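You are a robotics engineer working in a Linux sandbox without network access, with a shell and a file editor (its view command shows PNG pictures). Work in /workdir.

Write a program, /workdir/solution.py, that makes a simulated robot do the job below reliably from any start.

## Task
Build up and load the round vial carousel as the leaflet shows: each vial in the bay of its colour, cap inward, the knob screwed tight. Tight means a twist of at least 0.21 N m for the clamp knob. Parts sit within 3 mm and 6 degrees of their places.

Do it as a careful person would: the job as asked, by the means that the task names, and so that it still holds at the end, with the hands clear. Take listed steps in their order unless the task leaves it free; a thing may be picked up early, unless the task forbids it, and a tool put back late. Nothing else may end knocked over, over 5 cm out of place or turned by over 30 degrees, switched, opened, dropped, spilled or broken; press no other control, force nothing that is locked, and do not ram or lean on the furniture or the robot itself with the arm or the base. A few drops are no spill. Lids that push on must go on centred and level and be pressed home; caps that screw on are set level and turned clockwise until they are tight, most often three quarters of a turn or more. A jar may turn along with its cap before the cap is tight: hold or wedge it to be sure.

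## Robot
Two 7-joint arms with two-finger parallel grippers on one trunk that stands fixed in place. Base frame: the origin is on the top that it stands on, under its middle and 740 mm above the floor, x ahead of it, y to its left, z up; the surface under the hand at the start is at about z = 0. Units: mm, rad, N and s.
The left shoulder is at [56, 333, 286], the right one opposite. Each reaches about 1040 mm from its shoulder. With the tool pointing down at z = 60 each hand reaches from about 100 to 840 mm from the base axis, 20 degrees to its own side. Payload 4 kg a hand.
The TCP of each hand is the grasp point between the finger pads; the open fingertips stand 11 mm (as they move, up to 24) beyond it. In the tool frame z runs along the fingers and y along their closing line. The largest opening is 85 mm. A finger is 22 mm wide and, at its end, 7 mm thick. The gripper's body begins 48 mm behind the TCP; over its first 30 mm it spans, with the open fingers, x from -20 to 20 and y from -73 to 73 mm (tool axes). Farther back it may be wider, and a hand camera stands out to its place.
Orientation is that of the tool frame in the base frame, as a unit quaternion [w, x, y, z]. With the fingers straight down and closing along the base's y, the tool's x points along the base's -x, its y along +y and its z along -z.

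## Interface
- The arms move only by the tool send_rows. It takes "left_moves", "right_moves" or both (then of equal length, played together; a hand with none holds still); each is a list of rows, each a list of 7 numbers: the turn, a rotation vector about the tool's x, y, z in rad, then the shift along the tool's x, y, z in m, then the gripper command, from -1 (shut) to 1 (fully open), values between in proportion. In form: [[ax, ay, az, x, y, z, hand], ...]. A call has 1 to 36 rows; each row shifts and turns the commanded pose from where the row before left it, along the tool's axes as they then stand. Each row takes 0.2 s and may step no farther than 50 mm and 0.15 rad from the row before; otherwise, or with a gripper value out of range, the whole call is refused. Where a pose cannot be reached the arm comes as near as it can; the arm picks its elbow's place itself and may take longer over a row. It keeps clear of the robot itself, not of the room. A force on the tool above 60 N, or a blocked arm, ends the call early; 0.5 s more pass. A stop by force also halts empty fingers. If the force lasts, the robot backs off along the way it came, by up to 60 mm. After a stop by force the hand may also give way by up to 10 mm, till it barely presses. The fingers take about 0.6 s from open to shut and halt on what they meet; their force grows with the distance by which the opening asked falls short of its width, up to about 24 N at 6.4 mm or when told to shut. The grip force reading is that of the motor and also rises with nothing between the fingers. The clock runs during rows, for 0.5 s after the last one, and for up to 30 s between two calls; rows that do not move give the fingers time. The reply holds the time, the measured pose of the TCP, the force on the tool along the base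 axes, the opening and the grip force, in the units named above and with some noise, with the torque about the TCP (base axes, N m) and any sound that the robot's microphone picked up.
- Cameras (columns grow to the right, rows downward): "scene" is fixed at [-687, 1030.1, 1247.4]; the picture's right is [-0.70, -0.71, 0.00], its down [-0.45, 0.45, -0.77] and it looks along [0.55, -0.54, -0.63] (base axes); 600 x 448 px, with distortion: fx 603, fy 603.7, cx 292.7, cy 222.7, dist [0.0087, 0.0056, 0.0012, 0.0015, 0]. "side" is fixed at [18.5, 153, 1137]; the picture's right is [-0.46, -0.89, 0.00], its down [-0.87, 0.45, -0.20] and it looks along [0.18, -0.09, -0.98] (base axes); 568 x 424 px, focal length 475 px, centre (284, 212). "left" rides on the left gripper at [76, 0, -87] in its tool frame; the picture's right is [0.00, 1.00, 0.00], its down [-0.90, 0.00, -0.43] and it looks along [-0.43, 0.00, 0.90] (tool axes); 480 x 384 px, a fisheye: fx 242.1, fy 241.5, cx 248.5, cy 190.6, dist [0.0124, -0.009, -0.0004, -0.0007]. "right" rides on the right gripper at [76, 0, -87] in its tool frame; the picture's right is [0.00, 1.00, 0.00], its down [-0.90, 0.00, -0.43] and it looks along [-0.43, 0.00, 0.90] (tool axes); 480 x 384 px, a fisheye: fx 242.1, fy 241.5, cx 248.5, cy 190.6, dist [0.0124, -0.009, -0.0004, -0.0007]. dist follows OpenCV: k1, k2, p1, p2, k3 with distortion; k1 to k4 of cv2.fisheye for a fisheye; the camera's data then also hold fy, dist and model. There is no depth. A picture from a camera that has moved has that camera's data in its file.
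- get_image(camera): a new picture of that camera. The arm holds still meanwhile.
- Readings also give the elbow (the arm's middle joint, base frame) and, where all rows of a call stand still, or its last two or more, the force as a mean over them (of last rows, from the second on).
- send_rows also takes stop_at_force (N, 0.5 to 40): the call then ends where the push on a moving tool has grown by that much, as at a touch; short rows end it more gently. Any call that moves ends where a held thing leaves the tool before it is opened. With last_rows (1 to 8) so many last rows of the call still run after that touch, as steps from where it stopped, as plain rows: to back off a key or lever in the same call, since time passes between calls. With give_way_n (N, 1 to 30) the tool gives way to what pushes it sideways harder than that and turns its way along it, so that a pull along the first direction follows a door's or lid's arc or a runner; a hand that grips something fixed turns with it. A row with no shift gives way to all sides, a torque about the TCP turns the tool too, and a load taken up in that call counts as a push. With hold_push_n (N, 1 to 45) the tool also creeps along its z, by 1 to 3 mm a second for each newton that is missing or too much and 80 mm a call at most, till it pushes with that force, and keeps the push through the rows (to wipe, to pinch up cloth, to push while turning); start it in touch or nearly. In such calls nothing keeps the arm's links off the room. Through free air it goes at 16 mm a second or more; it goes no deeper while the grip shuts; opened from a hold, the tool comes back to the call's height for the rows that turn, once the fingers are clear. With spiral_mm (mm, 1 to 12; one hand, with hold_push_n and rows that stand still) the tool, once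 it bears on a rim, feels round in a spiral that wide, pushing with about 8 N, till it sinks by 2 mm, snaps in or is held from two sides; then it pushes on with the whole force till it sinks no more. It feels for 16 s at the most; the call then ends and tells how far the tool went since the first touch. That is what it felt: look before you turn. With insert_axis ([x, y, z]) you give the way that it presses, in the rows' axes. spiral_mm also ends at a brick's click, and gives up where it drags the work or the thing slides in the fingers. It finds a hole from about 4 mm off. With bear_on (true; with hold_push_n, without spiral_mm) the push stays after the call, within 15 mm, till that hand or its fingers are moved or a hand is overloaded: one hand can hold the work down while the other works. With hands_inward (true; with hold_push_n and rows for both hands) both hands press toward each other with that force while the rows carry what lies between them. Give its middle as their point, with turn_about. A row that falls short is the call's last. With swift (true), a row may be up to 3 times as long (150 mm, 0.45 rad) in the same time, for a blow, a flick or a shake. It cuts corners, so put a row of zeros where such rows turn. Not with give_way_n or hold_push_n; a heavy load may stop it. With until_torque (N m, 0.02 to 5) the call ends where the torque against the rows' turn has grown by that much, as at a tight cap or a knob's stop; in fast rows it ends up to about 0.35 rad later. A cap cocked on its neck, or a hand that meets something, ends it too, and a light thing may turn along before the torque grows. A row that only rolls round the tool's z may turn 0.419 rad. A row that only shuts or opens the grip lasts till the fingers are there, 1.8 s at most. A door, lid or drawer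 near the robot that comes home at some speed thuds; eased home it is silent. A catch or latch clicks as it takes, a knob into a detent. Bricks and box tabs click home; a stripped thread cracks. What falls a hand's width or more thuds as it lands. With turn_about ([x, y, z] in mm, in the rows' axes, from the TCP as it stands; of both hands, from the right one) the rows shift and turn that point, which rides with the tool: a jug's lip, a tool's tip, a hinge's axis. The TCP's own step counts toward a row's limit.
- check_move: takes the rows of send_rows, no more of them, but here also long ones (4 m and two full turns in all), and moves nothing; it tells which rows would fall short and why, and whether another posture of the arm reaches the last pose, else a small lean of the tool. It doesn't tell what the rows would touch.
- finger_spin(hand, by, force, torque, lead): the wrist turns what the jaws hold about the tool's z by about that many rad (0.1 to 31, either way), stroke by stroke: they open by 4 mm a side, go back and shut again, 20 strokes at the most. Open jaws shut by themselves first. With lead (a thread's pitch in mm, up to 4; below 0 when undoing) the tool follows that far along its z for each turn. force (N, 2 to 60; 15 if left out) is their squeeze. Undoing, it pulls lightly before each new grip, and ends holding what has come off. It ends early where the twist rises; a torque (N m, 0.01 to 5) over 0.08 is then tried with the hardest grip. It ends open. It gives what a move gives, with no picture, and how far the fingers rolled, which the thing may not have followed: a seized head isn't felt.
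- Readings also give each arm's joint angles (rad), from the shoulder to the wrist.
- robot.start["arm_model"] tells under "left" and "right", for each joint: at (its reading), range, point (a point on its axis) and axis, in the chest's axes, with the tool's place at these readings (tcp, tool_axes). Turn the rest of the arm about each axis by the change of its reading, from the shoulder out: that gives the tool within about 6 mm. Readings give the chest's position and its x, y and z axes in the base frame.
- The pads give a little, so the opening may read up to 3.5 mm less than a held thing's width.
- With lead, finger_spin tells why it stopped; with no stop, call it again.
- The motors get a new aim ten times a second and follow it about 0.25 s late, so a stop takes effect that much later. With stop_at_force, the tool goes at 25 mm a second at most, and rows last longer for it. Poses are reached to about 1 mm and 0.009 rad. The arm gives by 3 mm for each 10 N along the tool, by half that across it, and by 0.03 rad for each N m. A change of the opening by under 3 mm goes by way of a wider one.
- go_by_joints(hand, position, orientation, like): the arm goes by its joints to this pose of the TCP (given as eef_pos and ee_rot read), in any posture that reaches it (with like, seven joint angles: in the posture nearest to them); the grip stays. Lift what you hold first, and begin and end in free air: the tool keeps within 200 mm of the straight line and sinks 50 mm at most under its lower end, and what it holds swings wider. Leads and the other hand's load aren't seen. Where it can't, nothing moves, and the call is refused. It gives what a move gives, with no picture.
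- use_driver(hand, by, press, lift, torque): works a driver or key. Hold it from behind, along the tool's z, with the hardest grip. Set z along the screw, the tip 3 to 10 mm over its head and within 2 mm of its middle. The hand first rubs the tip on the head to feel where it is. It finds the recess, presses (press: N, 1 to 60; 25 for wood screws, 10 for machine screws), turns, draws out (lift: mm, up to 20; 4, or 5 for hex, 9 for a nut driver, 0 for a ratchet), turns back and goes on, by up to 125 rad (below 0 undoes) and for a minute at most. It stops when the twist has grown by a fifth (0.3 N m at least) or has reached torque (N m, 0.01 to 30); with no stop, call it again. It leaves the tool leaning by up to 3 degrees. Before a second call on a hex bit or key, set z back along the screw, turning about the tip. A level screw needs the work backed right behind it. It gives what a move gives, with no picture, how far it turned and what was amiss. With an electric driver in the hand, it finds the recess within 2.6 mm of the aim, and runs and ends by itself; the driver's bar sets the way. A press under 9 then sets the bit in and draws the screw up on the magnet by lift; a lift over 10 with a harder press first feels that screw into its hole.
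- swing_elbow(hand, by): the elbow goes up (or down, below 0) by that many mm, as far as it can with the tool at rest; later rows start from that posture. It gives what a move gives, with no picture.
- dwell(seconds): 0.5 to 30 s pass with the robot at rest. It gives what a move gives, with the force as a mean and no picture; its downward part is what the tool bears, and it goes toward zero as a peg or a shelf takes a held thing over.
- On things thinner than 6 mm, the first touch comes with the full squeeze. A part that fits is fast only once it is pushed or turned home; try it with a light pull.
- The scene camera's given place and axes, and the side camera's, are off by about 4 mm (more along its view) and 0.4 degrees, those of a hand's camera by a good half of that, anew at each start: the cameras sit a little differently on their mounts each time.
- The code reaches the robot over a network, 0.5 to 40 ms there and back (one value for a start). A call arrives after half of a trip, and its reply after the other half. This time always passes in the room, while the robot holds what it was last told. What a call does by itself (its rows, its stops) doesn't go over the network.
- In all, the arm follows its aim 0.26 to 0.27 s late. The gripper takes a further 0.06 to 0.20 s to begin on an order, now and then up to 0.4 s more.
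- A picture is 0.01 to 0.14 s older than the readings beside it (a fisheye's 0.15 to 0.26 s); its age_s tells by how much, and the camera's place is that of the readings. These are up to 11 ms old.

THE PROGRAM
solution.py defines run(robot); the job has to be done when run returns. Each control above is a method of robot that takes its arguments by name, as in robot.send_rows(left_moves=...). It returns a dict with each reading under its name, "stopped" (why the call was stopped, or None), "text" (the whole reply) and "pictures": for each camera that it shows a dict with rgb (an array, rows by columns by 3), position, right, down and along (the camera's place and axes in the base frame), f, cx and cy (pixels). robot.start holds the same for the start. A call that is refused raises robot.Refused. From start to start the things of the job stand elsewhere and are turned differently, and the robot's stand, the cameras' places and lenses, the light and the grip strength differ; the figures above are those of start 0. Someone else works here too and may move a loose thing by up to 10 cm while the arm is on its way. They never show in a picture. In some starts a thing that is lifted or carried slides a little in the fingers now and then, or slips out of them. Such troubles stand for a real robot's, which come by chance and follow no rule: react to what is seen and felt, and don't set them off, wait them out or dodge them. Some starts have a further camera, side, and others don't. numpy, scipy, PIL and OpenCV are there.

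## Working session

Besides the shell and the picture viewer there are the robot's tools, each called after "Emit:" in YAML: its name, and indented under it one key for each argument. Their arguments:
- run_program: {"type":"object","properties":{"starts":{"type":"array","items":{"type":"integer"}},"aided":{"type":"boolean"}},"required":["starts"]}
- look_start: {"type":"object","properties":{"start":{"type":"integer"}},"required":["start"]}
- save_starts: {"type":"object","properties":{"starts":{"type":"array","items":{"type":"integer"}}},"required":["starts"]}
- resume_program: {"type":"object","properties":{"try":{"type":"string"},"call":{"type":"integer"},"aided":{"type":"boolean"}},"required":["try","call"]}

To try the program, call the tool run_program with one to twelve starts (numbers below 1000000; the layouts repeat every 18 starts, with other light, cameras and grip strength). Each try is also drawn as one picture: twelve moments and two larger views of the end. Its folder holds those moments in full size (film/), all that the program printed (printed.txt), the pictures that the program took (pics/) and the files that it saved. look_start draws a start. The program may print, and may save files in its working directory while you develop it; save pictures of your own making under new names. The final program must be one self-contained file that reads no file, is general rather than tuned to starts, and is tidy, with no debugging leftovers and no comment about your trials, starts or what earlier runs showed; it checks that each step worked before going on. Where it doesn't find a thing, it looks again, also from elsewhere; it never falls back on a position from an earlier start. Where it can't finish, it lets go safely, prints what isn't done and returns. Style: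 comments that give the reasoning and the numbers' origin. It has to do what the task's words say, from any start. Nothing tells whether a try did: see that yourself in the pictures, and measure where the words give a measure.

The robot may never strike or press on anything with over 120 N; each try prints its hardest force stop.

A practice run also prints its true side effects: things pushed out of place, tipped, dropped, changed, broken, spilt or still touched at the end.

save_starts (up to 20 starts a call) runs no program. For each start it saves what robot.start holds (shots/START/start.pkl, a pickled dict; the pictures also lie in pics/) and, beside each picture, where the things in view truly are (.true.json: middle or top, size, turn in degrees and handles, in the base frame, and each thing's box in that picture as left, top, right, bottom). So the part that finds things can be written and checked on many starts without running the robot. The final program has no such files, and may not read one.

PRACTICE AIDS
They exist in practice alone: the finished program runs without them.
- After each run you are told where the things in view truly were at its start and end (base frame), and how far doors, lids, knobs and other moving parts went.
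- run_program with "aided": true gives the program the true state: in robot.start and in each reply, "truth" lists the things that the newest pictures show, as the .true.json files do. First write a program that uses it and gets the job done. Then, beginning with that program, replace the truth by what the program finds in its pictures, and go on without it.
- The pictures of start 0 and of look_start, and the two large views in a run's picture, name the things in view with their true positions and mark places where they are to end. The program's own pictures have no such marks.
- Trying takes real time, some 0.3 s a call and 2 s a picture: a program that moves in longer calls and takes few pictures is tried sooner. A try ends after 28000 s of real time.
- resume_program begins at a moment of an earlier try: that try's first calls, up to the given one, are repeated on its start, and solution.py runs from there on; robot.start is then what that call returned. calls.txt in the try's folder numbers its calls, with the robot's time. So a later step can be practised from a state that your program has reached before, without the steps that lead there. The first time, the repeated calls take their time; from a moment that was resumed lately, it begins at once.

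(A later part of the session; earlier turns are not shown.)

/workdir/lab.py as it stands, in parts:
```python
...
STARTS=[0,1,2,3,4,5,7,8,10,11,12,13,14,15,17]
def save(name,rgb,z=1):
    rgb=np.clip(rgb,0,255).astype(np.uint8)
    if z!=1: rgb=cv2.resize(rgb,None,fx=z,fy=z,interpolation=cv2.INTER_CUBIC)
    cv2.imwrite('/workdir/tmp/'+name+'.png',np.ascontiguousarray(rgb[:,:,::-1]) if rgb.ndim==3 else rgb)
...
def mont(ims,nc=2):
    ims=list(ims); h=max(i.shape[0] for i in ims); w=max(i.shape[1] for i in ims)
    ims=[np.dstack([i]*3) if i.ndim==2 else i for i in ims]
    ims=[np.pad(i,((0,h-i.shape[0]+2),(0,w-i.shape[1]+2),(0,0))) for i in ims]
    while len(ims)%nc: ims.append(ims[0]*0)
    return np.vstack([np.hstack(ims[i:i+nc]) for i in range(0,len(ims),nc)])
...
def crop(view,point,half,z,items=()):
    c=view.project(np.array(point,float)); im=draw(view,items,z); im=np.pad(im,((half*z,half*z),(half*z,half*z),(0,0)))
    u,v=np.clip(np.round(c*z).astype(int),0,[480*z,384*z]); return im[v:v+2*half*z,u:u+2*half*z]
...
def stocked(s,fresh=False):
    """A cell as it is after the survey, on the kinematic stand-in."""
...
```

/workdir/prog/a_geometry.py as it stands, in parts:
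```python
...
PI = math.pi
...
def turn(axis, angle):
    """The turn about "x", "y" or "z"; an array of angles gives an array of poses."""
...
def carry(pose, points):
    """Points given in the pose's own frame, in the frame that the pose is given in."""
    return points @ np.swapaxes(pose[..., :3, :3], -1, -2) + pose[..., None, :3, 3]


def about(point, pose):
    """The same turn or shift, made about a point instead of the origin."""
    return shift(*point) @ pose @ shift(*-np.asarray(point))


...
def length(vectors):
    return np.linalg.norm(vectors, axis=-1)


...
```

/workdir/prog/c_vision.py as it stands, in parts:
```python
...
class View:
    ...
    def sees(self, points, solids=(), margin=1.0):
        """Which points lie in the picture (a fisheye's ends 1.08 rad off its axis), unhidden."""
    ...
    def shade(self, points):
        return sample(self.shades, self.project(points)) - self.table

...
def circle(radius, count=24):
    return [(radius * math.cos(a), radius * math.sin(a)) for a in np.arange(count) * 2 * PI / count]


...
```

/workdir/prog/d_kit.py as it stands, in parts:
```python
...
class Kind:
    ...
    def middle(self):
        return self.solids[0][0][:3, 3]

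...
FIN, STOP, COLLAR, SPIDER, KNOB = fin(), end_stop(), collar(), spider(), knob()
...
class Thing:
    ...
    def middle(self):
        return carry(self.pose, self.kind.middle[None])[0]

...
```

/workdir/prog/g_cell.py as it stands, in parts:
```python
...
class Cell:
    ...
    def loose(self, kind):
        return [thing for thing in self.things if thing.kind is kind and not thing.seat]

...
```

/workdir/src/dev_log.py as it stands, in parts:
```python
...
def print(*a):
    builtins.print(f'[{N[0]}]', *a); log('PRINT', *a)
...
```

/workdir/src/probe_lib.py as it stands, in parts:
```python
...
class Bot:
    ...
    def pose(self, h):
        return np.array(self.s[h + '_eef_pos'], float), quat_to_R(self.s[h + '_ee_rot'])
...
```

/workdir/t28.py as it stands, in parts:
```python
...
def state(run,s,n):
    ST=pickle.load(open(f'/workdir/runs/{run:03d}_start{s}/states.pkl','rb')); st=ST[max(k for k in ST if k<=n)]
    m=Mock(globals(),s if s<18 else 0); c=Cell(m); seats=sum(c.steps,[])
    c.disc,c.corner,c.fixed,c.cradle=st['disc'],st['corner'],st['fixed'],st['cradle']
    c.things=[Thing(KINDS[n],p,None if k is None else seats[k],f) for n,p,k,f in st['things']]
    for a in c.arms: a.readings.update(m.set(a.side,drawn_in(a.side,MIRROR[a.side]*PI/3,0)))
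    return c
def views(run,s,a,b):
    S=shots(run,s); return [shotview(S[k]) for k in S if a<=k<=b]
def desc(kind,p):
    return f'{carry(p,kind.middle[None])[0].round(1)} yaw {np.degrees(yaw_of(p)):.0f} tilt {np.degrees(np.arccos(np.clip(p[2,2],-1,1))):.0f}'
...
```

```bash
cd /workdir; cat lab.py; echo ------; cat t28.py; echo ------; cat t9.py; echo -----; cat t29.py; echo ----; cat lg.sh v.py ed.py; ls runs
```

```text
import glob,pickle,time,json,os,sys
exec(''.join(open(f).read() for f in sorted(glob.glob('/workdir/prog/[a-y]_*.py'))))
np.set_printoptions(precision=2,suppress=True,linewidth=160)
STARTS=[0,1,2,3,4,5,7,8,10,11,12,13,14,15,17]
def save(name,rgb,z=1):
    rgb=np.clip(rgb,0,255).astype(np.uint8)
    if z!=1: rgb=cv2.resize(rgb,None,fx=z,fy=z,interpolation=cv2.INTER_CUBIC)
    cv2.imwrite('/workdir/tmp/'+name+'.png',np.ascontiguousarray(rgb[:,:,::-1]) if rgb.ndim==3 else rgb)
def up(a): return a[::-1,::-1]   # plan array -> picture with +x up and +y left
def mont(ims,nc=2):
    ims=list(ims); h=max(i.shape[0] for i in ims); w=max(i.shape[1] for i in ims)
    ims=[np.dstack([i]*3) if i.ndim==2 else i for i in ims]
    ims=[np.pad(i,((0,h-i.shape[0]+2),(0,w-i.shape[1]+2),(0,0))) for i in ims]
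    while len(ims)%nc: ims.append(ims[0]*0)
    return np.vstack([np.hstack(ims[i:i+nc]) for i in range(0,len(ims),nc)])
def survey(s,cal=True):
    d=pickle.load(open(glob.glob(f'/workdir/runs/01[56]_start{s}/survey.pkl')[0],'rb'))
    V={side:[View(p,blocks=moved(t,hand_solids(w))) for p,t,w in [v for v in d[side] if v]] for side in MIRROR}
    cache=f'/workdir/tmp/cal{s}.pkl'
    if cal:
        if not os.path.exists(cache):
            pickle.dump({side:calibrate(V[side],d['disc']) for side in MIRROR},open(cache,'wb'))
        C=pickle.load(open(cache,'rb'))
        for side in MIRROR:
            for v in V[side]: v.pose=v.given@C[side][0]
            t=table_shade(V[side],C[side][1])
            for v in V[side]: v.table=t
        return V,C['left'][1],d
    return V,d['disc'],d
def things(s):
    out={}
    for f in glob.glob(f'/workdir/shots/{s}/pics/*.true.json'):
        for t in json.load(open(f))['things']: out[(t['name'],tuple(t['centre']))]=t
    return list(out.values())
def pz(p): return np.r_[p[:3,3],np.degrees(yaw_of(p))]
def draw(view,items,z=2):
    im=cv2.resize(np.clip(view.image,0,255).astype(np.uint8),None,fx=z,fy=z,interpolation=cv2.INTER_CUBIC)
    for rows,pose,*solids in items:
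        r=visible(rows,pose,view,*solids)
        for p in view.project(carry(pose,r[:,:3])): cv2.circle(im,tuple(np.round(((p+0.5)*z-0.5)*8).astype(int)),5,(255,255,0),-1,cv2.LINE_AA,3)
    return im
def loadview(png,mount=np.eye(4),width=85):
    d=json.load(open(png[:-4]+'.json')); d['rgb']=cv2.imread(png)[:,:,::-1].copy()
    v=View(d,mount)
    cam=np.eye(4); cam[:3]=np.array([[0,1,0],[-0.9026,0,-0.4305],[-0.4305,0,0.9026],CAMERA_AT]).T
    v.tool=v.given@inverse(cam); v.blocks=moved(v.tool,hand_solids(width)); return v
def pics(run,cam='*',s='*'):
    d=glob.glob(f'/workdir/runs/{run:03d}_start{s}')[0]
    return [f for f in sorted(glob.glob(f'{d}/pics/*_{cam}.png')) if not os.path.basename(f).startswith('000')]
def crop(view,point,half,z,items=()):
    c=view.project(np.array(point,float)); im=draw(view,items,z); im=np.pad(im,((half*z,half*z),(half*z,half*z),(0,0)))
    u,v=np.clip(np.round(c*z).astype(int),0,[480*z,384*z]); return im[v:v+2*half*z,u:u+2*half*z]
from mock import Mock
def stocked(s,fresh=False):
    """A cell as it is after the survey, on the kinematic stand-in."""
    V,disc,d=survey(s); m=Mock(globals(),s); m.start['pictures']=d['start']; c=Cell(m); c.orient(); c.disc=disc; c.views=V['right']+V['left']
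    f=f'/workdir/tmp/stock{s}.pkl'; K={k.name:k for k in [FIN,STOP,COLLAR,SPIDER,KNOB,RACK,LEAFLET,*VIALS.values()]}
    if fresh or not os.path.exists(f):
        c.take_stock(); pickle.dump(([(t.kind.name,t.pose) for t in c.things],c.fixed,c.cradle),open(f,'wb'))
    T,c.fixed,c.cradle=pickle.load(open(f,'rb')); c.things=[Thing(K[n],p) for n,p in T]
    for a in c.arms: a.readings.update(m.set(a.side,drawn_in(a.side,MIRROR[a.side]*PI/3,0)))
    return c
def shots(run,s):
    d=f'/workdir/runs/{run:03d}_start{s}'; sh=pickle.load(open(d+'/shots.pkl','rb'))
    F=sorted([f for f in glob.glob(d+'/pics/*.png') if not os.path.basename(f).startswith('000')],key=lambda f:int(os.path.basename(f).split('_')[0]))
    for x,f in zip(sh,F): x['file']=f
    return {x['n']:x for x in sh}
def shotview(x,mount=None):
    d=json.load(open(x['file'][:-4]+'.json')); d['rgb']=cv2.imread(x['file'])[:,:,::-1].copy()
    v=View(d,x['mount'] if mount is None else mount,x['table'],moved(x['tool'],hand_solids(x['width']))); v.age=d.get('age_s'); v.rgb=d['rgb']; return v
------
from lab import *
KINDS={k.name:k for k in PARTS+[RACK,LEAFLET]}
def state(run,s,n):
    ST=pickle.load(open(f'/workdir/runs/{run:03d}_start{s}/states.pkl','rb')); st=ST[max(k for k in ST if k<=n)]
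    m=Mock(globals(),s if s<18 else 0); c=Cell(m); seats=sum(c.steps,[])
    c.disc,c.corner,c.fixed,c.cradle=st['disc'],st['corner'],st['fixed'],st['cradle']
    c.things=[Thing(KINDS[n],p,None if k is None else seats[k],f) for n,p,k,f in st['things']]
    for a in c.arms: a.readings.update(m.set(a.side,drawn_in(a.side,MIRROR[a.side]*PI/3,0)))
    return c
def views(run,s,a,b):
    S=shots(run,s); return [shotview(S[k]) for k in S if a<=k<=b]
def desc(kind,p):
    return f'{carry(p,kind.middle[None])[0].round(1)} yaw {np.degrees(yaw_of(p)):.0f} tilt {np.degrees(np.arccos(np.clip(p[2,2],-1,1))):.0f}'
if __name__=='__main__':
    c=state(20,5,117); V=views(20,5,129,140); M=c.masks(V); S=c.solids(); ims=[]
    mid=shift(452.3,315.8,31)@turn('z',np.radians(61.2))
    for f in (np.eye(4),turn('z',PI),turn('x',PI),turn('y',PI)):
        r,p=fit_fallen(FIN,mid@f@shift(z=-17),V,M,S); print(round(r,2),desc(FIN,p))
    for v in V: v.image=255*(v.rgb/255.)**0.7; ims.append(crop(v,(452,316,31),60,4))
    save('a',mont(ims,4))
------
from lab import *
from multiprocessing import Pool
import io,contextlib
def lean(tool): return math.acos(np.clip(-tool[2,2],-1,1))
def dry(c,J,m):
    """Play a move on the stand-in; gives remarks."""
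    out=''
    def at(arm,tool,keep=None):
        for a in c.arms:
            if a is not keep: a.readings.update(c.robot.set(a.side,a.parked if a is not arm else posture(a.side,tool)))
    def route(arm,tool,tag,extra=[]):
        o=c.other(arm); q=posture(arm.side,tool)
        w=q is not None and arm.route(q,c.solids()+o.solids(o.joints)+extra)
        return f'NOROUTE{tag} ' if not w else ''
    part=m.part; k=part.kind; leg=m.legs[0]; arm=leg.arm; g=leg.grip
    o=c.other(arm); o.readings.update(c.robot.set(o.side,o.parked))
    out+=f"{k.name[:2]}{arm.side[0].upper()}{lean(part.pose@g.pose):.1f}".replace('0.0','')+(f'({m.cost:.1f})' if m.cost>1.2 else '')+' '
    arm.readings[arm.side+'_width']=g.opening
    out+=route(arm,part.pose@g.pose@shift(z=-HOVER),1)
    at(arm,shift(z=lift_of(part))@part.pose@g.pose); arm.load=part; arm.grip=g; arm.held=inverse(g.pose); arm.readings[arm.side+'_width']=g.width
    for leg in m.legs[1:]:
        out+=f'>>[{leg.place[:3,3].round()} lean {lean(leg.place@g.pose):.1f}/{lean(leg.place@leg.grip.pose):.1f} w{g.width}/{leg.grip.width} sh{int(g.shallow)}] '
        out+=route(arm,leg.place@g.pose,3); at(arm,leg.place@g.pose); part.pose=leg.place
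        giver,arm=arm,leg.arm; arm.readings[arm.side+'_width']=leg.grip.opening
        out+=route(arm,leg.place@leg.grip.pose@shift(z=-HOVER),4); at(arm,leg.place@leg.grip.pose,giver)
        giver.load=None; at(giver,leg.place@g.pose@shift(z=-HOVER),arm); giver.readings[giver.side+'_width']=g.opening
        g=leg.grip; arm.load=part; arm.grip=g; arm.held=inverse(g.pose); arm.readings[arm.side+'_width']=g.width
        if not giver.route(giver.parked,c.solids()+arm.solids(arm.joints)): out+='NOROUTE5 '
        giver.readings.update(c.robot.set(giver.side,giver.parked))
    arm.held=arm.held@m.like; goal=c.disc@m.seat.pose if m.seat else m.spot; tool=goal@inverse(arm.held); o=c.other(arm)
    out+=route(arm,shift(z=(m.seat.above if m.seat else CARRY)-goal[2,3])@tool,2)
    if not m.seat: out+=f'>table{pz(goal).round()} w{g.width} '
    if k is KNOB and m.seat:
        at(arm,tool); ax=shift(*arm.tool[:3,3]); sw=[cylinder(85,(40,90),ax),cylinder(115,(65,210),ax)]; B=J.bracing(arm,sw); o.readings[o.side+'_width']=0
        out+=f'brace{len(B)} '+(f"{(B[0][:2,3]-c.disc[:2,3]).round()} "+route(o,shift(z=45)@B[0],6,sw) if B else '')
    arm.load=None; part.seat=m.seat; part.fallen=False; part.pose=goal; at(arm,tool@shift(z=-HOVER))
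    return out
def make(s):
    c=stocked(s); J=Job(c.robot); J.cell=c; J.planner=Planner(c); return c,J
def job(s):
    c,J=make(s); P=J.planner; out=f'{s}: {len(c.things)} '; t=time.time()
    while c.due():
        try: m=P.next_move(c.due(),[s for s in c.open_seats() if s not in c.due()])
        except Trouble as e: out+=f'!!{e} '; break
        out+=dry(c,J,m)
    return out+f't {time.time()-t:.0f}'
if __name__=='__main__':
    for r in Pool(2).imap(job,[int(a) for a in sys.argv[1:]] or STARTS): print(r,flush=True)
-----
from t28 import *
from multiprocessing import Pool
def inspections(run,s):
    n=0; out=[]; a=None
    for l in open(f'/workdir/runs/{run:03d}_start{s}/log.txt',errors='ignore'):
        if l.startswith('   #'): n=int(l.split()[0][1:])
        if l.startswith('> inspect'): a=n
        if 'see_disc' in l and a is not None: out.append((run,s,a,n)); a=None
    return out
def one(args):
    run,s,a,b=args; c=state(run,s,a); V=views(run,s,a+1,b); c.see_disc(V); out=f'{s} #{a} {len(V)} views\n'
    for seat in sum(c.steps,[]):
        part=next((t for t in c.things if t.seat is seat),None); P=c.disc@seat.pose
        if not part and seat not in c.due(): continue
        M=c.masks(V,part); S=c.solids(part)
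        p=refine(seat.kind.edges,P,V,S,(1.5,1.5,1.5,0.03,0.03,0.03))[0]; r=rating_of(seat.kind,p,V,M,S)
        d=(Thing(seat.kind,p).middle-Thing(seat.kind,P).middle)@P[:3,:3]
        out+=f"{'' if part else '!'}{seat.kind.name[:2]} {r:.2f}"
        if part and seat.kind.ways==1:
            q=refine(seat.kind.edges,P@turn('z',PI),V,S,(1.5,1.5,1.5,0.03,0.03,0.03))[0]; out+=f'/{rating_of(seat.kind,q,V,M,S):.2f}'
        if part and length(d)>1.2: out+=str(d.round(1))
        out+=' '
    return out
if __name__=='__main__':
    run=int(sys.argv[1]); J=[j for s in sys.argv[2:] for j in inspections(run,int(s))]
    for r in Pool(2).imap(one,J): print(r,flush=True)
----
#!/bin/bash
# lg.sh run start from to : condensed log between calls
awk -v a=${3:-0} -v b=${4:-99999} '{ if (match($0,/^   #[0-9]+/)) n=substr($0,5,RLENGTH-4)+0; if (n>=a && n<=b) print }' runs/$(printf %03d $1)_start$2/log.txt | grep -v "get_image\|check_move\|dwell" | sed -e "s/| [a-z]* joints allow a turn[^|]*//" -e "s/; the commanded pose.*//" -e "s/the force on the tool changed by as much as was asked/TOUCH/" -e "s/'left_moves': /L/; s/'right_moves': /R/; s/send_rows //; s/'stop_at_force': /f/; s/'hold_push_n': /push/; s/'spiral_mm': /sp/; s/go_by_joints {}/go/; s/ cpu.*//; s/stopped in row/row/; s/([a-z]* hand): //" | tr -s ' ' | cut -c1-${W:-230}
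import sys,glob,cv2,os,pickle,numpy as np
# v.py run start n1 n2 ... : montage of the pictures taken at those calls of the log
run,s=int(sys.argv[1]),sys.argv[2]; ims=[]; d=f'/workdir/runs/{run:03d}_start{s}'
F=sorted([f for f in glob.glob(d+'/pics/*.png') if not os.path.basename(f).startswith('000')],key=lambda f:int(os.path.basename(f).split('_')[0]))
Ns=[int(l.split()[0][1:]) for l in open(d+'/log.txt') if ' get_image ' in l]
for n in sys.argv[3:]:
    k=int(np.argmin(np.abs(np.array(Ns)-int(n)))); im=cv2.imread(F[k])[:384,:480].copy(); cv2.putText(im,str(Ns[k]),(5,20),0,0.7,(0,255,255),2); ims.append(im)
nc=3 if len(ims)>4 else 2
while len(ims)%nc: ims.append(ims[0]*0)
cv2.imwrite('/workdir/tmp/a.png',np.vstack([np.hstack(ims[i:i+nc]) for i in range(0,len(ims),nc)]))
def sub(f,a,b,n=1):
    f='/workdir/prog/'+f if '/' not in f else f
    s=open(f).read(); assert s.count(a)>=1,(f,a); open(f,'w').write(s.replace(a,b) if n==0 else s.replace(a,b,n))
def cut(f,a,b,new):
    """replace from the start of a up to (not including) b"""
    f='/workdir/prog/'+f if '/' not in f else f
    s=open(f).read(); i=s.index(a); j=s.index(b,i+1) if b else len(s); open(f,'w').write(s[:i]+new+s[j:])
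002_start0
003_start0
004_start0
005_start0
006_start0
007_start0
008_start0
009_start0
010_start0
011_start0
012_start0
013_start0
014_start0
014_start12
014_start3
015_start0
015_start12
015_start3
016_start1
016_start10
016_start11
016_start13
016_start14
016_start15
016_start17
016_start2
016_start4
016_start5
016_start7
016_start8
017_start0
017_start1
017_start2
018_start0
018_start2
019_start0
019_start1
019_start10
019_start11
019_start13
019_start14
019_start2
019_start4
019_start5
019_start6
019_start7
019_start9
020_start12
020_start3
020_start5
```

```bash
cd /workdir; ls runs/020_start12 runs/020_start12/film | head -40; ls start0/pics
```

```text
runs/020_start12:
calls.txt
film
film.png
log.txt
pics
printed.txt
shots.pkl
solution.py
states.pkl

runs/020_start12/film:
00_0s.png
01_43s.png
02_121s.png
03_179s.png
04_285s.png
05_396s.png
06_603s.png
07_839s.png
08_1050s.png
09_1226s.png
10_1511s.png
11_1794s.png
000_left.json
000_left.png
000_right.json
000_right.png
000_scene.json
000_scene.png
000_side.json
000_side.png
```

View /workdir/start0/pics/000_scene.png

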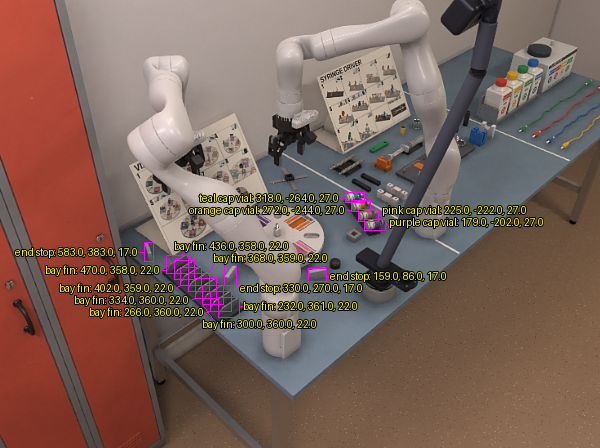

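View /workdir/start0/pics/000_side.png

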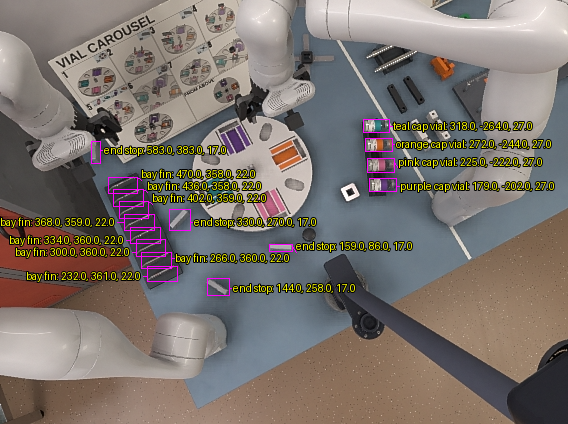

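```bash
cd /workdir; grep -n "STATE\|PRINT\|FALLEN\|< spot" runs/020_start3/log.txt | tail -32 | cut -c1-260
```

```text
804:STATE 567 t1146 Move(pink vial[ 284.9 -180.4   12.   -99.7] left G(w30 [-7.  0. 33.] z[ 0.  0. -1.]) cost 1.1 -> pink vial)
846:STATE 596 t1216 Move(teal vial[ 386.1 -198.1   12.   -95.8] left G(w30 [-7.  0. 33.] z[ 0.  0. -1.]) cost 1.3 -> teal vial)
883:STATE 620 t1263 Move(orange vial[ 336.2 -189.7   12.   -99.3] left G(w30 [-7.  0. 33.] z[ 0.  0. -1.]) cost 0.0 -> orange vial)
934:STATE 656 t1329 Move(collar[ 162.2 -118.4    0.    76.9] left G(w36 [ 0.  0. 27.] z[ 0.  0. -1.]) cost 0.0 -> collar)
982:STATE 692 t1395 Move(spider[ 482.  -167.8    0.    41.8] left G(w30 [ 0.  0. 28.] z[ 0.  0. -1.]) cost 0.0 -> spider)
1030:STATE 728 t1457 Move(knob[ 147.6 -286.7    0.    -6.3] left G(w31.5 [ 5.8  5.8 33.5] z[-0.4 -0.4 -0.8]) cost 1.9 -> [212.  -27.8   0.  -90. ])
1037:PRINT Trouble: the knob is no longer in its place
1052:< spot  knob = (0.75 [ 181.  -378.6   20.4 -159.6]~179) cpu5.7
1062:< spot  knob = (0.92 [ 181.4 -378.6   21.  -170.7]~180) cpu6.0
1063:FALLEN knob[ 181.4 -378.6   21.  -170.7]~180 middle [ 181.4 -378.6   10. ] truth ('end stop', [355.0, -18.0, 38.0], 92.0, 0)
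1064:STATE 753 t1518 Move(knob[ 181.4 -378.6   21.  -170.7]~180 right G(w31.5 [-13.7   0.   -2.7] z[ 0.7 -0.   0.7] shallow) >> left G(w31.5 [ 0.   0.  31.4] z[ 0.  0. -1.]) at [398.  -10.2 136.3 139.3]~70 cost 0.0 -> knob)
1082:PRINT Trouble: the knob was not caught by the fingers
1094:< spot  knob = (0.99 [ 181.2 -378.6   21.  -162.3]~180) cpu5.4
1104:< spot  knob = (0.90 [ 181.2 -378.6   21.  -170.1]~180) cpu6.7
1105:FALLEN knob[ 181.2 -378.6   21.  -170.1]~180 middle [ 181.2 -378.6   10. ] truth ('end stop', [355.0, -18.0, 38.0], 92.0, 0)
1106:STATE 783 t1568 Move(knob[ 181.2 -378.6   21.  -170.1]~180 right G(w31.5 [ -0.  -13.7  -2.7] z[0.  0.7 0.7] shallow) >> left G(w31.5 [ 0.   0.  31.4] z[ 0.  0. -1.]) at [398.  -10.2 196.3   0. ]~70 cost 0.0 -> knob)
1185:PRINT Trouble: the knob would not go in
1195:STATE 846 t1730 Move(knob[211.9 -27.2   0.    0. ] left G(w31.5 [ 0.   0.  31.4] z[ 0.  0. -1.]) cost 0.0 -> knob)
1263:PRINT Trouble: the knob has not come tight: the grip shut on nothing
1279:< spot  knob = (0.64 [ 439.1   42.7   29.1 -143.9]~39) cpu7.7
1292:< spot  knob = (0.66 [ 438.9   43.2   29.3 -145.3]~39) cpu7.4
1293:FALLEN knob[ 438.9   43.2   29.3 -145.3]~39 middle [433.9  38.3  37.8] truth ('bay fin', [452.0, 84.0, 38.0], 3.0, 0)
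1294:STATE 921 t1995 Move(knob[ 438.9   43.2   29.3 -145.3]~39 left G(w31.5 [-5.6  0.  33.8] z[ 0.4  0.  -0.9]) cost 0.7 -> [211.4 -27.5   0.   90. ])
1320:STATE 940 t2046 Move(knob[211.4 -27.5   0.   90. ] left G(w31.5 [ 0.   0.  31.4] z[ 0.  0. -1.]) cost 0.0 -> knob)
1375:PRINT Trouble: the knob would not go in
1385:STATE 986 t2157 Move(knob[211.1 -27.6   0.    0. ] left G(w31.5 [ 0.   0.  31.4] z[ 0.  0. -1.]) cost 0.0 -> knob)
1441:PRINT Trouble: the knob has not come tight: the grip shut on nothing
1457:< spot  knob = (0.61 [352.6  59.4  51.8  51.2]~1) cpu8.4
1470:< spot  knob = (0.69 [352.6  60.   51.7  52.2]) cpu7.5
1471:FALLEN knob[352.6  60.   51.7  52.2] middle [352.7  59.9  62.7] truth ('orange cap vial', [355.0, 23.0, 39.0], 3.0, 90)
1472:STATE 1052 t2397 Move(knob[352.6  60.   51.7  52.2] left G(w31.5 [ 0.   0.  31.4] z[ 0.  0. -1.]) cost 0.0 -> knob)
1533:PRINT The carousel is loaded and its knob is tight.
```

```bash
cd /workdir; cat > t30.py <<'E'
from t28 import *
ims=[]
for a,b,p in ((741,753,(181.4,-378.6,15)),(905,921,(434,38,38)),(1036,1052,(352.6,60,75))):
    for v in views(20,3,a,b)[-4:]:
        v.image=255*(v.rgb/255.)**0.55; ims.append(crop(v,p,35,4))
save('a',mont(ims,4))
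E
python3 t30.py; W=200 ./lg.sh 20 3 986 1035
```

```text
 #986 t2157 {L3} p[209.9 -28.1 100.1] F[ 0.5 0.1 -0.2] T[2. 3. 2.] w45.8 g0.1
STATE 986 t2157 Move(knob[211.1 -27.6 0. 0. ] left G(w31.5 [ 0. 0. 31.4] z[ 0. 0. -1.]) cost 0.0 -> knob)
> close_on left knob[211.1 -27.6 0. 0. ] G(w31.5 [ 0. 0. 31.4] z[ 0. 0. -1.])
 #987 t2159 go p[211.5 -27.8 100.9] F[-0.5 -0.1 0.8] T[-1. 2. -1.] w45.8 g0.0
< locate knob [211.1 -27.6 0. 0. ] = ([212.7 -28.5 0. 0.8] 0.55)
 #991 t2162 {L5} p[212.2 -28. 52.8] F[ 0.4 -0.2 0.6] T[ 4. -1. 2.] w45.8 g0.2
< locate knob [211.1 -27.6 0. 0. ] = ([211.8 -27. 0. -1. ] 0.52)
> reach_in left G(w31.5 [ 0. 0. 31.4] z[ 0. 0. -1.]) [ 211.8 -27. 31.4 -136. ]~180 11.29
 #994 t2165 {L6, f6} p[211.7 -26.2 32.1] F[-0.1 0.2 0.6] T[1. 4. 1.] w45.8 g0.1
 #995 t2166 {L3} p[211.7 -26.2 32.2] F[-0.3 0.3 0.4] T[1. 0. 0.] w31.9 g26.8
 #996 t2168 {L3} p[210.7 -26.9 43.4] F[-0.1 0.2 -0.4] T[ 0. -1. 3.] w31.9 g26.6
 #997 t2169 {L5} p[212. -27.5 98.2] F[-0.5 0.1 -0.8] T[ 0. 0. -3.] w31.9 g26.7
> fit left knob
 #998 t2171 go p[351.3 113.3 124.5] F[ 1.3 -0.6 -0.5] T[ 3. -1. 0.] w31.9 g27.0
 see_disc True [351.5 112.5 0. 2.4]
> lower left knob 0
 #1001 t2173 {L1} p[351.2 112.8 124.3] F[-1. 0.3 -1.4] T[-2. 3. -1.] w31.9 g26.3
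 #1002 t2174 {L1, f5} p[351.4 112.7 119.7] F[ 0. 0.1 -0.1] T[ 2. -1. -1.] w31.9 g26.8
 #1003 t2176 {L13, f3.5} p[351.6 112.7 110.9] F[ 0.3 -0.1 1. ] T[3. 5. 0.] w31.9 g27.0 | row 8 TOUCH
 #1004 t2178 {L6, push4.0} p[351.8 112.5 110.8] F[-0.4 0.3 2.6] T[ 3. 1. -1.] w31.9 g26.7 
 #1005 t2195 {L6, push7.0, sp3} p[351.5 110. 111. ] F[1.3 0.9 5.6] T[ 4. -6. -1.] w31.9 g26.9 | the left tool went since the first touch: [-0.1, -2.6, 0.0]
 #1006 t2196 {L6, push7.0} p[351.4 109.9 111. ] F[0.1 1.2 6.9] T[ 7. -2. 2.] w31.9 g27.0 
< lower = False
 #1007 t2198 {L2} p[350.4 109.9 121. ] F[ 0.8 -0.2 0.4] T[-1. 1. 1.] w31.9 g27.1
 see_disc True [351.5 112.3 0. 2.5]
> lower left knob 1
 #1010 t2200 {L1} p[350.2 113. 120. ] F[ 0.3 0.3 -0.1] T[ 0. -2. 3.] w31.9 g27.3
 #1011 t2200 {L1, f5} p[350.2 113. 116.9] F[ 0.3 0.1 -0.9] T[-1. 0. -1.] w31.9 g26.9
 #1012 t2202 {L13, f3.5} p[350.5 113.1 110.9] F[0.5 0.6 0.1] T[-2. -1. 4.] w31.9 g26.6 | row 6 TOUCH
 #1013 t2204 {L6, push4.0} p[350.5 113.1 110.8] F[-0.1 -0.4 5. ] T[ 0. -3. -3.] w31.9 g27.0 
 #1014 t2220 {L6, push7.0, sp3} p[351.2 109.8 110.9] F[3. 1. 6.9] T[ 1. -7. 1.] w31.9 g27.0 | the left tool went since the first touch: [0.8, -3.1, -0.1]
 #1015 t2222 {L6, push7.0} p[350.6 110. 110.8] F[1.8 0.6 6.5] T[ 2. -6. -1.] w31.9 g27.0 
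< lower = True
> screw_on left
 #1016 t2223 {R3} p[ 208.4 -584.8 257.5] F[-0.6 -0.4 0.1] T[-3. 0. 1.] w0.0 g21.7
 #1017 t2227 go p[ 438.8 -358.5 185.1] F[0.4 0.3 0.4] T[-2. 0. -1.] w0.0 g21.7
 #1018 t2229 go p[418.8 -10. 101.6] F[ 1. 0.5 -0.1] T[1. 1. 0.] w0.0 g21.7
 #1019 t2233 {R13, f4} p[419.2 -9.4 56.4] F[-0.7 -0.9 0.1] T[-1. -2. 2.] w0.0 g21.7 | row 13 TOUCH
 #1020 t2234 {R6, push15, 'bear_on': True} p[419.2 -9.5 56.2] F[-0.9 -0.9 14.7] T[5. 9. 1.] w0.0 g16.4 
 #1021 t2298 finger_spin {'by': 25, 'force': 20, 'torque': 0.33, 'lead': 1.25} p[350.9 109.8 110.7] F[ 0.6 0.3 -0.6] T[ 1. -4. -1.] w48.0 g0.1 | fingers rolled: 15.533 | strokes: 6
 #1022 t2331 finger_spin {'by': 25, 'force': 20, 'torque': 0.33, 'lead': 1.25} p[351.2 110.5 107.9] F[-0.1 0.2 0.4] T[ 1. 2. -1.] w0.2 g20.4 | fingers rolled: 3.142 | strokes: 2 | stopped: the grip sh
 #1023 t2332 {R6} p[418.7 -9.2 94.5] F[ 0.1 -0.4 0.3] T[ 5. 3. -1.] w0.0 g21.3
> let_go left
 #1024 t2334 {L3} p[351.2 110.5 107.8] F[ 0.5 -0.2 -0.1] T[-2. 3. 4.] w40.0 g0.1
 #1025 t2335 {L5} p[351. 110.2 133.7] F[0.1 0.6 0.3] T[-1. -1. 0.] w40.0 g0.1
 #1026 t2337 {L3} p[351.4 110.4 178.8] F[1.4 0.9 0.4] T[ 4. 2. -1.] w40.0 g0.2
 #1027 t2339 go p[ 440.9 -359. 184.1] F[ 0.2 -0.3 0. ] T[1. 3. 0.] w0.0 g21.7
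 #1028 t2342 go p[ 207.7 -585. 257.8] F[-0.7 -0.5 0.1] T[-1. 0. 0.] w0.0 g21.9
PRINT Trouble: the knob has not come tight: the grip shut on nothing
> recover the knob has not come tight: the grip shut on nothing
> look_round [350.7 109.6 0. ] 
 #1029 t2346 go p[349. 108.9 150.6] F[ 0.7 0.2 -0.3] T[-1. 5. 0.] w40.0 g0.1
 #1032 t2350 go p[350.5 107.7 150.4] F[0. 0.8 0. ] T[ 3. 3. -2.] w40.0 g0.0
 #1035 t2355 go p[352.4 109.3 150.7] F[0.1 0.4 0. ] T[-1. 1. -3.] w40.0 g0.1
```

View /workdir/tmp/a.png

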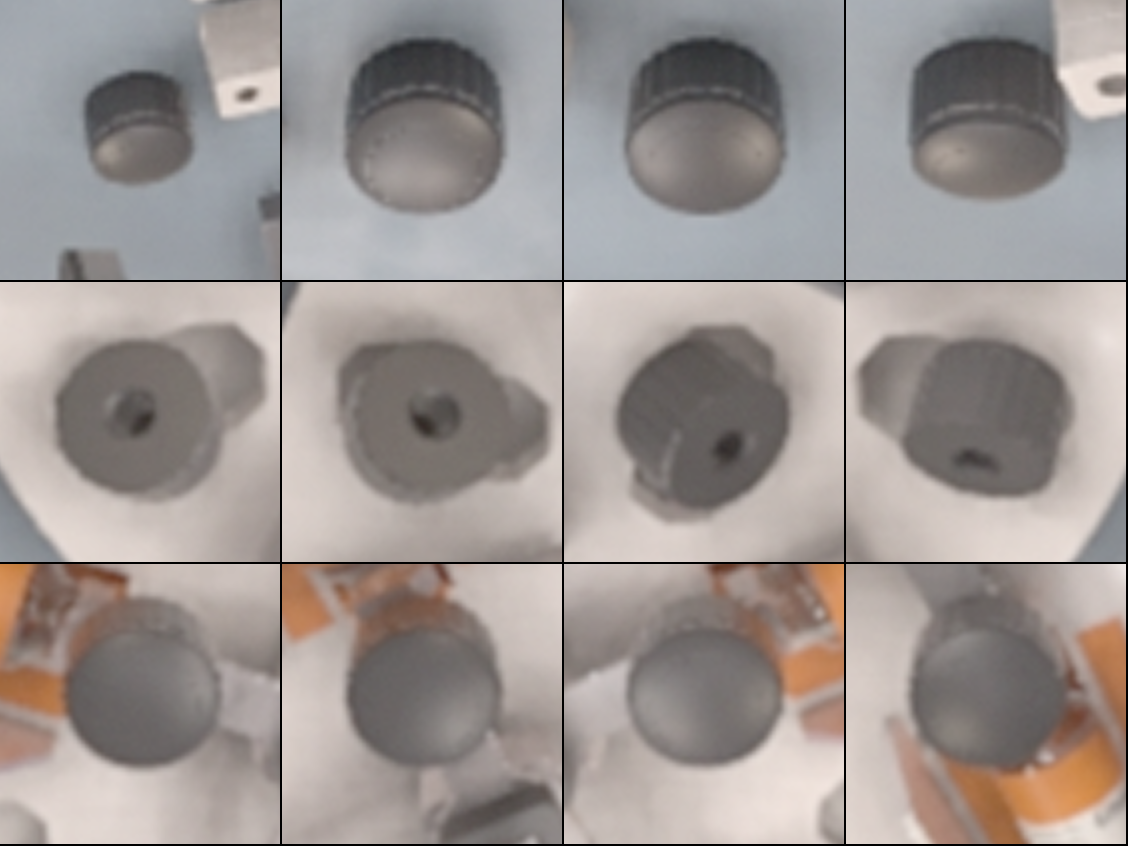

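```bash
cd /workdir; export OMP_NUM_THREADS=1 OPENBLAS_NUM_THREADS=1; cat > t30.py <<'E'
from t28 import *
def hollow(pose, views):
    hole, ring = (carry(pose, np.array([(*p, 0) for p in circle(r, 12)])) for r in (2, 9))
    return [round(float(v.shade(ring)[:, 2].mean() - v.shade(hole)[:, 2].mean()),2) for v in views if (pose[:3,3]-v.eye) @ pose[:3,2] > 0.25*length(pose[:3,3]-v.eye)]
for a,b,p in ((741,753,(181.4,-378.6,15)),(905,921,(434,38,38)),(1036,1052,(352.6,60,75))):
    c=state(20,3,b); k=c.loose(KNOB)[0]; V=views(20,3,a,b)[-4:]
    fl=k.pose@about((0,0,10.5),turn('x',PI))
    print(desc(KNOB,k.pose),hollow(k.pose,V),hollow(fl,V))
for s in STARTS[:8]:
    c=stocked(s); k=c.loose(KNOB)[0]; V=[v for v in c.views if v.sees(k.middle[None])[0]]
    print(s,hollow(k.pose@about((0,0,10.5),turn('x',PI)),V))
E
python3 t30.py
```

```text
[ 181.4 -378.6   10. ] yaw -171 tilt 180 [0.08, -0.15, 0.13, 0.02] []
[433.9  38.3  37.8] yaw -145 tilt 39 [] [0.47, 0.49, 0.57, 0.43]
[352.7  59.9  62.7] yaw 52 tilt 0 [] [0.05, 0.02, 0.09, -0.02]
0 [-0.1, 0.02, -0.32, 0.02, 0.11, -0.02]
1 [0.09, -0.23, -0.02, 0.06, -0.04, -0.16]
2 [0.1, -0.05, -0.08, 0.09, 0.06, 0.1, -0.05, 0.11]
3 [-0.04, -0.0, -0.06]
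4 [0.08, -0.06, -0.2, 0.1, 0.04, 0.02, -0.18, 0.1]
5 [-0.25, -0.03, 0.05, -0.18]
7 [0.1, -0.03, -0.07, 0.04, 0.07, -0.02, 0.09]
8 [0.02, -0.02, -0.06, -0.04, -0.01, -0.03]
```

```bash
cd /workdir; W=220 ./lg.sh 20 5 100 175; grep STOCK runs/020_start5/log.txt | cut -c1-900
```

```text
 #100 t207 {L6, push7.0} p[453.5 30.2 57.9] F[-1. 0.4 6.9] T[ 0. 21. -3.] w2.9 g32.8 
< lower = True
> let_go left
 #101 t209 {L3} p[453.4 30.3 58. ] F[0.1 0.1 0.3] T[-2. -2. 2.] w10.7 g0.1
 #102 t210 {L5} p[453. 31.6 78.8] F[-0.5 0.4 0.3] T[-1. 1. -1.] w10.7 g0.1
 #103 t212 {L3} p[453.6 32.2 124. ] F[ 0.2 -0.4 0.1] T[-4. 2. 3.] w10.7 g0.0
STATE 103 t212 Move(fin[443.5 336.4 5. -91.9] left G(w3 [ 2. 0. 37.1] z[ 0. 0. -1.]) cost 0.0 -> fin at the purple bay)
> close_on left fin[443.5 336.4 5. -91.9] G(w3 [ 2. 0. 37.1] z[ 0. 0. -1.])
 #104 t215 {L3} p[453.4 32.2 123.5] F[-0.3 -1.1 -0.1] T[ 0. -2. -2.] w16.9 g0.0
 #105 t227 go p[443.5 334.3 112.1] F[ 0. -0.2 -0.3] T[-1. -1. 3.] w16.9 g0.1
< locate fin [443.5 336.4 5. -91.9] = ([443.8 337.1 5. -92.3] 0.83)
 #109 t230 {L4} p[443.6 335.9 73.2] F[-0.4 0. 0.3] T[ 1. -5. -2.] w16.9 g0.1
< locate fin [443.5 336.4 5. -91.9] = ([443.3 337. 5. -92.6] 0.80)
> reach_in left G(w3 [ 2. 0. 37.1] z[ 0. 0. -1.]) [443.2 335. 42.1 87.4]~180 21.09
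 #112 t233 {L9, f6} p[442.6 335. 42. ] F[-0.4 -0.1 -0.3] T[ 1. -1. -1.] w16.9 g0.0
 #113 t235 {L3} p[443. 335.1 42.3] F[ 0.1 0.1 -0.5] T[ 1. 2. -1.] w3.0 g32.7
 #114 t236 {L3} p[443.2 335. 53.6] F[ 0. 0.5 -0.3] T[-2. -4. -1.] w3.0 g32.7
 #115 t237 {L5} p[443. 335.8 102.6] F[ 0.5 -0.1 -1.5] T[-2. 1. -2.] w3.0 g32.5
> fit left fin at the purple bay
 #116 t241 go p[454.7 296.6 102.7] F[-1.4 -0.1 -0.3] T[ 1. -2. -1.] w0.0 g30.6 | stopped the held thing left the tool
PRINT Trouble: the left arm did not arrive: stopped the held thing left the tool
> recover the left arm did not arrive: stopped the held thing left the tool
> look_round [448.9 317.2 0. ] 
 #117 t247 go p[446.9 317.9 150.9] F[ 0.1 -1.1 0. ] T[ 0. 1. -2.] w0.0 g30.6
 #120 t259 go p[449.6 315.1 150.5] F[0.2 0.4 0.6] T[-3. 1. 1.] w0.0 g29.8
 #123 t263 go p[451. 316.8 150.2] F[-0.5 1.1 -0.4] T[ 0. 0. -1.] w0.0 g30.5
 #126 t268 go p[450.2 319.4 151. ] F[ 0.8 -0.1 0. ] T[-1. 1. -2.] w0.0 g30.8
< spot fin = (0.65 [452.3 315.7 48. 61.5]~180)
 #129 t286 go p[464.7 310.6 145.2] F[-0.6 0.6 0.2] T[ 1. -4. -1.] w0.0 g30.6
 #132 t298 go p[447.1 328.6 144.7] F[0.4 0.5 0.2] T[-1. -2. 1.] w0.0 g30.5
 #135 t302 go p[439.9 320.7 144.7] F[-0.1 -0.7 0.3] T[-1. -3. -4.] w0.0 g29.7
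 #138 t307 go p[446.7 302.9 145.1] F[ 0. -0.3 0.3] T[0. 1. 3.] w0.0 g30.5
< spot fin = (0.92 [452.3 315.8 48. 61.2]~180)
FALLEN fin[452.3 315.8 48. 61.2]~180 middle [452.3 315.8 31. ] truth ('bay fin', [451.0, 316.0, 31.0], -119.0, 0)
STATE 140 t308 Move(fin[452.3 315.8 48. 61.2]~180 left G(w72 [0. 0. 4.4] z[-0. -0. 1.]) >> right G(w3 [ 2. 0. 37.1] z[ 0. 0. -1.]) at [ 400. -103. 200. 0.]~90 cost 0.0 -> fin at the purple bay)
> close_on left fin[452.3 315.8 48. 61.2]~180 G(w72 [0. 0. 4.4] z[-0. -0. 1.])
 #141 t327 {L3} p[446.7 303.1 145.1] F[0.2 0.2 0.6] T[-4. 0. -3.] w79.3 g0.0
 #142 t332 go p[452.1 315.6 113.5] F[-0.4 0.4 0.4] T[ 0. -1. -4.] w79.3 g0.1
< locate fin [452.3 315.8 48. 61.2]~180 = ([451.7 315.5 48. 61.4]~180 0.50)
 #146 t335 {L4} p[451.9 315.3 71. ] F[-0.4 0.3 -0.2] T[-1. 4. -1.] w79.3 g0.0
< locate fin [452.3 315.8 48. 61.2]~180 = ([452.2 315.5 48. 60.6]~180 0.49)
> reach_in left G(w72 [0. 0. 4.4] z[-0. -0. 1.]) [452.2 315.5 43.6 150.6]~180 17.63
 #149 t338 {L8, f6} p[452.9 316.3 43.4] F[-0.7 0. -0.4] T[ 3. -3. -3.] w79.3 g0.0
 #150 t340 {L3} p[452.8 316.2 43.6] F[ 0.9 -0.3 0.2] T[ 2. 0. -2.] w72.1 g37.7
 #151 t341 {L3} p[453.3 315.6 56.1] F[0.5 0. 0. ] T[-6. 3. -2.] w72.1 g37.7
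 #152 t342 {L4} p[452.9 315.5 96.6] F[-0.4 0.1 0. ] T[-1. 2. 0.] w72.1 g37.2
> hand_over right G(w3 [ 2. 0. 37.1] z[ 0. 0. -1.]) at [ 400. -103. 200. 0.]~90
 #153 t348 go p[320.2 318.8 204.3] F[-1. 0. -0.1] T[ 0. -4. 0.] w72.1 g37.9
 #154 t353 go p[545.7 267.4 181.2] F[ 0. -0.6 -0.2] T[-1. 6. 2.] w15.7 g2.7 | heard: thud, thud | stopped the held thing left the tool
PRINT Trouble: the left arm did not arrive: stopped the held thing left the tool
> recover the left arm did not arrive: stopped the held thing left the tool
> set_down left [187.6 -77.1 34. 180. ]~180
 #155 t358 go p[187.5 -76.6 95.6] F[-0.7 -0.9 0.3] T[ 1. -3. 0.] w0.0 g30.5
PRINT Trouble: the fin has slipped
> look_round [297.9 253. 0. ] 
 #156 t364 go p[296.2 252.3 150.8] F[0.2 0.1 0.1] T[-3. 2. -2.] w0.0 g30.6
 #159 t368 go p[297.3 251. 150.9] F[-0.2 -0.4 -0.6] T[0. 2. 0.] w0.0 g30.9
 #162 t373 go p[299.6 252.5 150.7] F[-0.1 -0.4 1.1] T[ 1. -2. -2.] w0.0 g30.4
 #165 t378 go p[298.5 255.2 150.6] F[ 0. -0.4 -0.3] T[ 0. -2. 1.] w0.0 g30.3
 see_disc True [352.7 62.4 0. -0.1]
< spot fin = (0.27 [273.4 331.4 37.8 -92.1]~176)
> look_round [253.8 121.2 0. ] 
 #168 t400 go p[252.1 120.2 150.7] F[ 0.7 -0.4 0. ] T[-1. 2. 1.] w0.0 g30.1
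 #171 t404 go p[253. 119.5 151.1] F[ 0.7 0.2 -0.1] T[ 0. -1. 0.] w0.0 g30.1
 #174 t409 go p[255.5 120.5 150.6] F[-0.4 -1. -0.2] T[ 2. 2. -2.] w0.0 g30.6
STOCK 21 leaflet[547.2  40.5   0.    0.6] rack[324.8 340.1  -0.   87.9] fin[443.5 336.4   5.  -91.9] fin[409.7 337.3   5.  -92.2] fin[375.7 339.    5.  -92.1] fin[341.8 340.2   5.  -92.4] fin[307.9 340.9   5.  -92.3] fin[274.  342.2   5.  -92.3] fin[240.1 343.4   5.  -92.5] fin[206.2 344.4   5.  -92.2] purple vial[ 239.3 -234.8   12.   -82.1] teal vial[ 390.8 -214.4   12.   -78.8] pink vial[ 289.  -228.3   12.   -79.9] orange vial[ 340.7 -221.8   12.   -81.9] spider[ 477.3 -204.1    0.    45. ] collar[156.6   9.1  -0.   80.2] end stop[565.  323.5   0.  132.3] end stop[451.1 231.2   0.   -1.2] end stop[533.9 275.7   0.    0.6] end stop[162.5 134.5   0.   82.8] knob[ 64.3 -68.5   0.   -9.3]
```

```bash
cd /workdir; cat mock.py; cat drops.py | head -40; grep -h "left the tool\|leaves\|slipp\|no longer" runs/019_start*/log.txt runs/020_start*/log.txt | cut -c1-330 | head -30
```

```text
"""Kinematic stand-in for the robot, to catch crashes before a real try."""
import pickle,numpy as np
class Mock:
    class Refused(Exception): pass
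    def __init__(s,G,start):
        s.G=G; s.start=pickle.load(open(f'/workdir/shots/{start}/start.pkl','rb')); s.r=dict(s.start); s.t=0
    def set(s,side,q):
        T=s.G['forward'](side,q)[2]; x,y,z,w=s.G['Rotation'].from_matrix(T[:3,:3]).as_quat()
        s.r.update({side+'_eef_pos':T[:3,3].tolist(),side+'_ee_rot':[w,x,y,z],side+'_joint angles':list(q),'stopped':None,'time':s.t})
        return dict(s.r)
    def go_by_joints(s,hand,position,orientation,like):
        s.t+=np.abs(np.array(like)-s.r[hand+'_joint angles']).max()/0.37+1
        print('   go',hand,np.round(position),np.round(like,2))
        return s.set(hand,np.array(like))
    def get_image(s,camera): return dict(s.r)
from lab import *
import re,ast
KINDS={k.name:k for k in [FIN,STOP,COLLAR,SPIDER,KNOB,RACK,LEAFLET,*VIALS.values()]}
def cases019():
    out=[]
    for s in (5,6,7,14):
        d=f'/workdir/runs/019_start{s}'; S=shots(19,s); ST=pickle.load(open(d+'/states.pkl','rb')); n=0; last=None
        for l in open(d+'/log.txt',errors='ignore'):
            if l.startswith('   #'): n=int(l.split()[0][1:])
            if l.startswith('STATE'): last=l; ns=int(l.split()[1])
            if l.startswith('DROP'):
                name=re.search(r'Move\(([a-z ]+)\[([^\]]*)\]',last); kind=KINDS[name[1]]; was=np.array(name[2].split(),float)
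                st=ST[ns]; T=[Thing(KINDS[a],p,k) for a,p,k in st['things']]
                T=[t for t in T if not(t.kind is kind and length(t.pose[:3,3]-was[:3])<1)]
                ks=[k for k in S if k<=n][-3:]
                out.append(dict(s=s,n=n,kind=kind,things=T,disc=st['disc'],fixed=st['fixed'],views=[shotview(S[k]) for k in ks],truth=S[ks[-1]]['truth'],drop=ast.literal_eval(l[5:])))
    return out
if __name__=='__main__':
    C=cases019(); ims=[]
    for c in C:
        print(c['s'],c['n'],c['kind'].name,[v.eye for v in c['views']]); ims.append(c['views'][0].image)
    save('a',mont(ims,3)); print(C[0]['truth'][0])
PRINT Trouble: the spider was no longer in its place
   #94 t190 go_by_joints {} p[382.5  66.5 144.3] F[ 0.6 -0.1  0.6] T[-6.  4. -1.] w0.0 g35.6 | heard: thud | stopped (left hand): the held thing left the tool; the commanded pose is now the measured one
PRINT Trouble: the left arm did not arrive: stopped (left hand): the held thing left the tool; the commanded pose is now the measured one
PRINT Trouble: the fin slipped out of the fingers
PRINT Trouble: the end stop was no longer in its place
   #96 t190 go_by_joints {} p[409.5 335.5 103.5] F[ 0.5 -0.5 -0.4] T[1. 2. 1.] w0.1 g30.4 | stopped (left hand): the held thing left the tool; the commanded pose is now the measured one
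PRINT Trouble: the left arm did not arrive: stopped (left hand): the held thing left the tool; the commanded pose is now the measured one
PRINT Trouble: the fin slipped out of the fingers
   #148 t302 go_by_joints {} p[366.4 316.2 108.9] F[ 0.5 -0.1  0.6] T[ 0. -3.  0.] w0.1 g31.0 | stopped (left hand): the held thing left the tool; the commanded pose is now the measured one
PRINT Trouble: the left arm did not arrive: stopped (left hand): the held thing left the tool; the commanded pose is now the measured one
PRINT Trouble: the fin slipped out of the fingers
   #573 t1068 go_by_joints {} p[353.7  63.7 121.1] F[ 0.3  0.2 -1.3] T[ 1.  2. -1.] w0.1 g28.6 | stopped (left hand): the held thing left the tool; the commanded pose is now the measured one
PRINT Trouble: the left arm did not arrive: stopped (left hand): the held thing left the tool; the commanded pose is now the measured one
PRINT Trouble: the spider slipped out of the fingers
   #133 t256 go_by_joints {} p[440.2 348.9 103.2] F[-0.2  0.1 -0.3] T[ 1. -4.  1.] w0.0 g32.0 | stopped (left hand): the held thing left the tool; the commanded pose is now the measured one
PRINT Trouble: the left arm did not arrive: stopped (left hand): the held thing left the tool; the commanded pose is now the measured one
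PRINT Trouble: the fin slipped out of the fingers
   #258 t488 go_by_joints {} p[304.5 347.5 103. ] F[-0.7  0.3 -1.6] T[ 0.  1. -5.] w0.0 g32.2 | stopped (right hand): the held thing left the tool; the commanded pose is now the measured one
PRINT Trouble: the right arm did not arrive: stopped (right hand): the held thing left the tool; the commanded pose is now the measured one
PRINT Trouble: the fin slipped out of the fingers
   #147 t284 send_rows {'left_moves': 5} p[369.9 454.  102.8] F[0.  0.2 0.5] T[ 0.  0. -2.] w0.0 g25.8 | left joints allow a turn about the tool's z of: [5.585, -3.142] | stopped in row 5 (left hand): the held thing left the tool; the commanded pose is now the measured one
PRINT Trouble: the fin slipped out of the fingers
   #296 t537 go_by_joints {} p[551.8 398.9 154.5] F[ 0.4  0.8 -0.4] T[ 0.  0. -2.] w0.0 g26.2 | heard: thud | stopped (left hand): the held thing left the tool; the commanded pose is now the measured one
PRINT Trouble: the left arm did not arrive: stopped (left hand): the held thing left the tool; the commanded pose is now the measured one
PRINT Trouble: the end stop slipped out of the fingers
   #456 t889 go_by_joints {} p[ 95.9  71.4 204.4] F[ 0.8 -0.8 -0.5] T[ 2. -2. -1.] w0.1 g14.5 | heard: thud | stopped (left hand): the held thing left the tool; the commanded pose is now the measured one
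PRINT Trouble: the left arm did not arrive: stopped (left hand): the held thing left the tool; the commanded pose is now the measured one
> recover  the left arm did not arrive: stopped (left hand): the held thing left the tool; the commanded pose is now the measured one
PRINT Trouble: the knob is no longer in its place
> recover  the knob is no longer in its place
```

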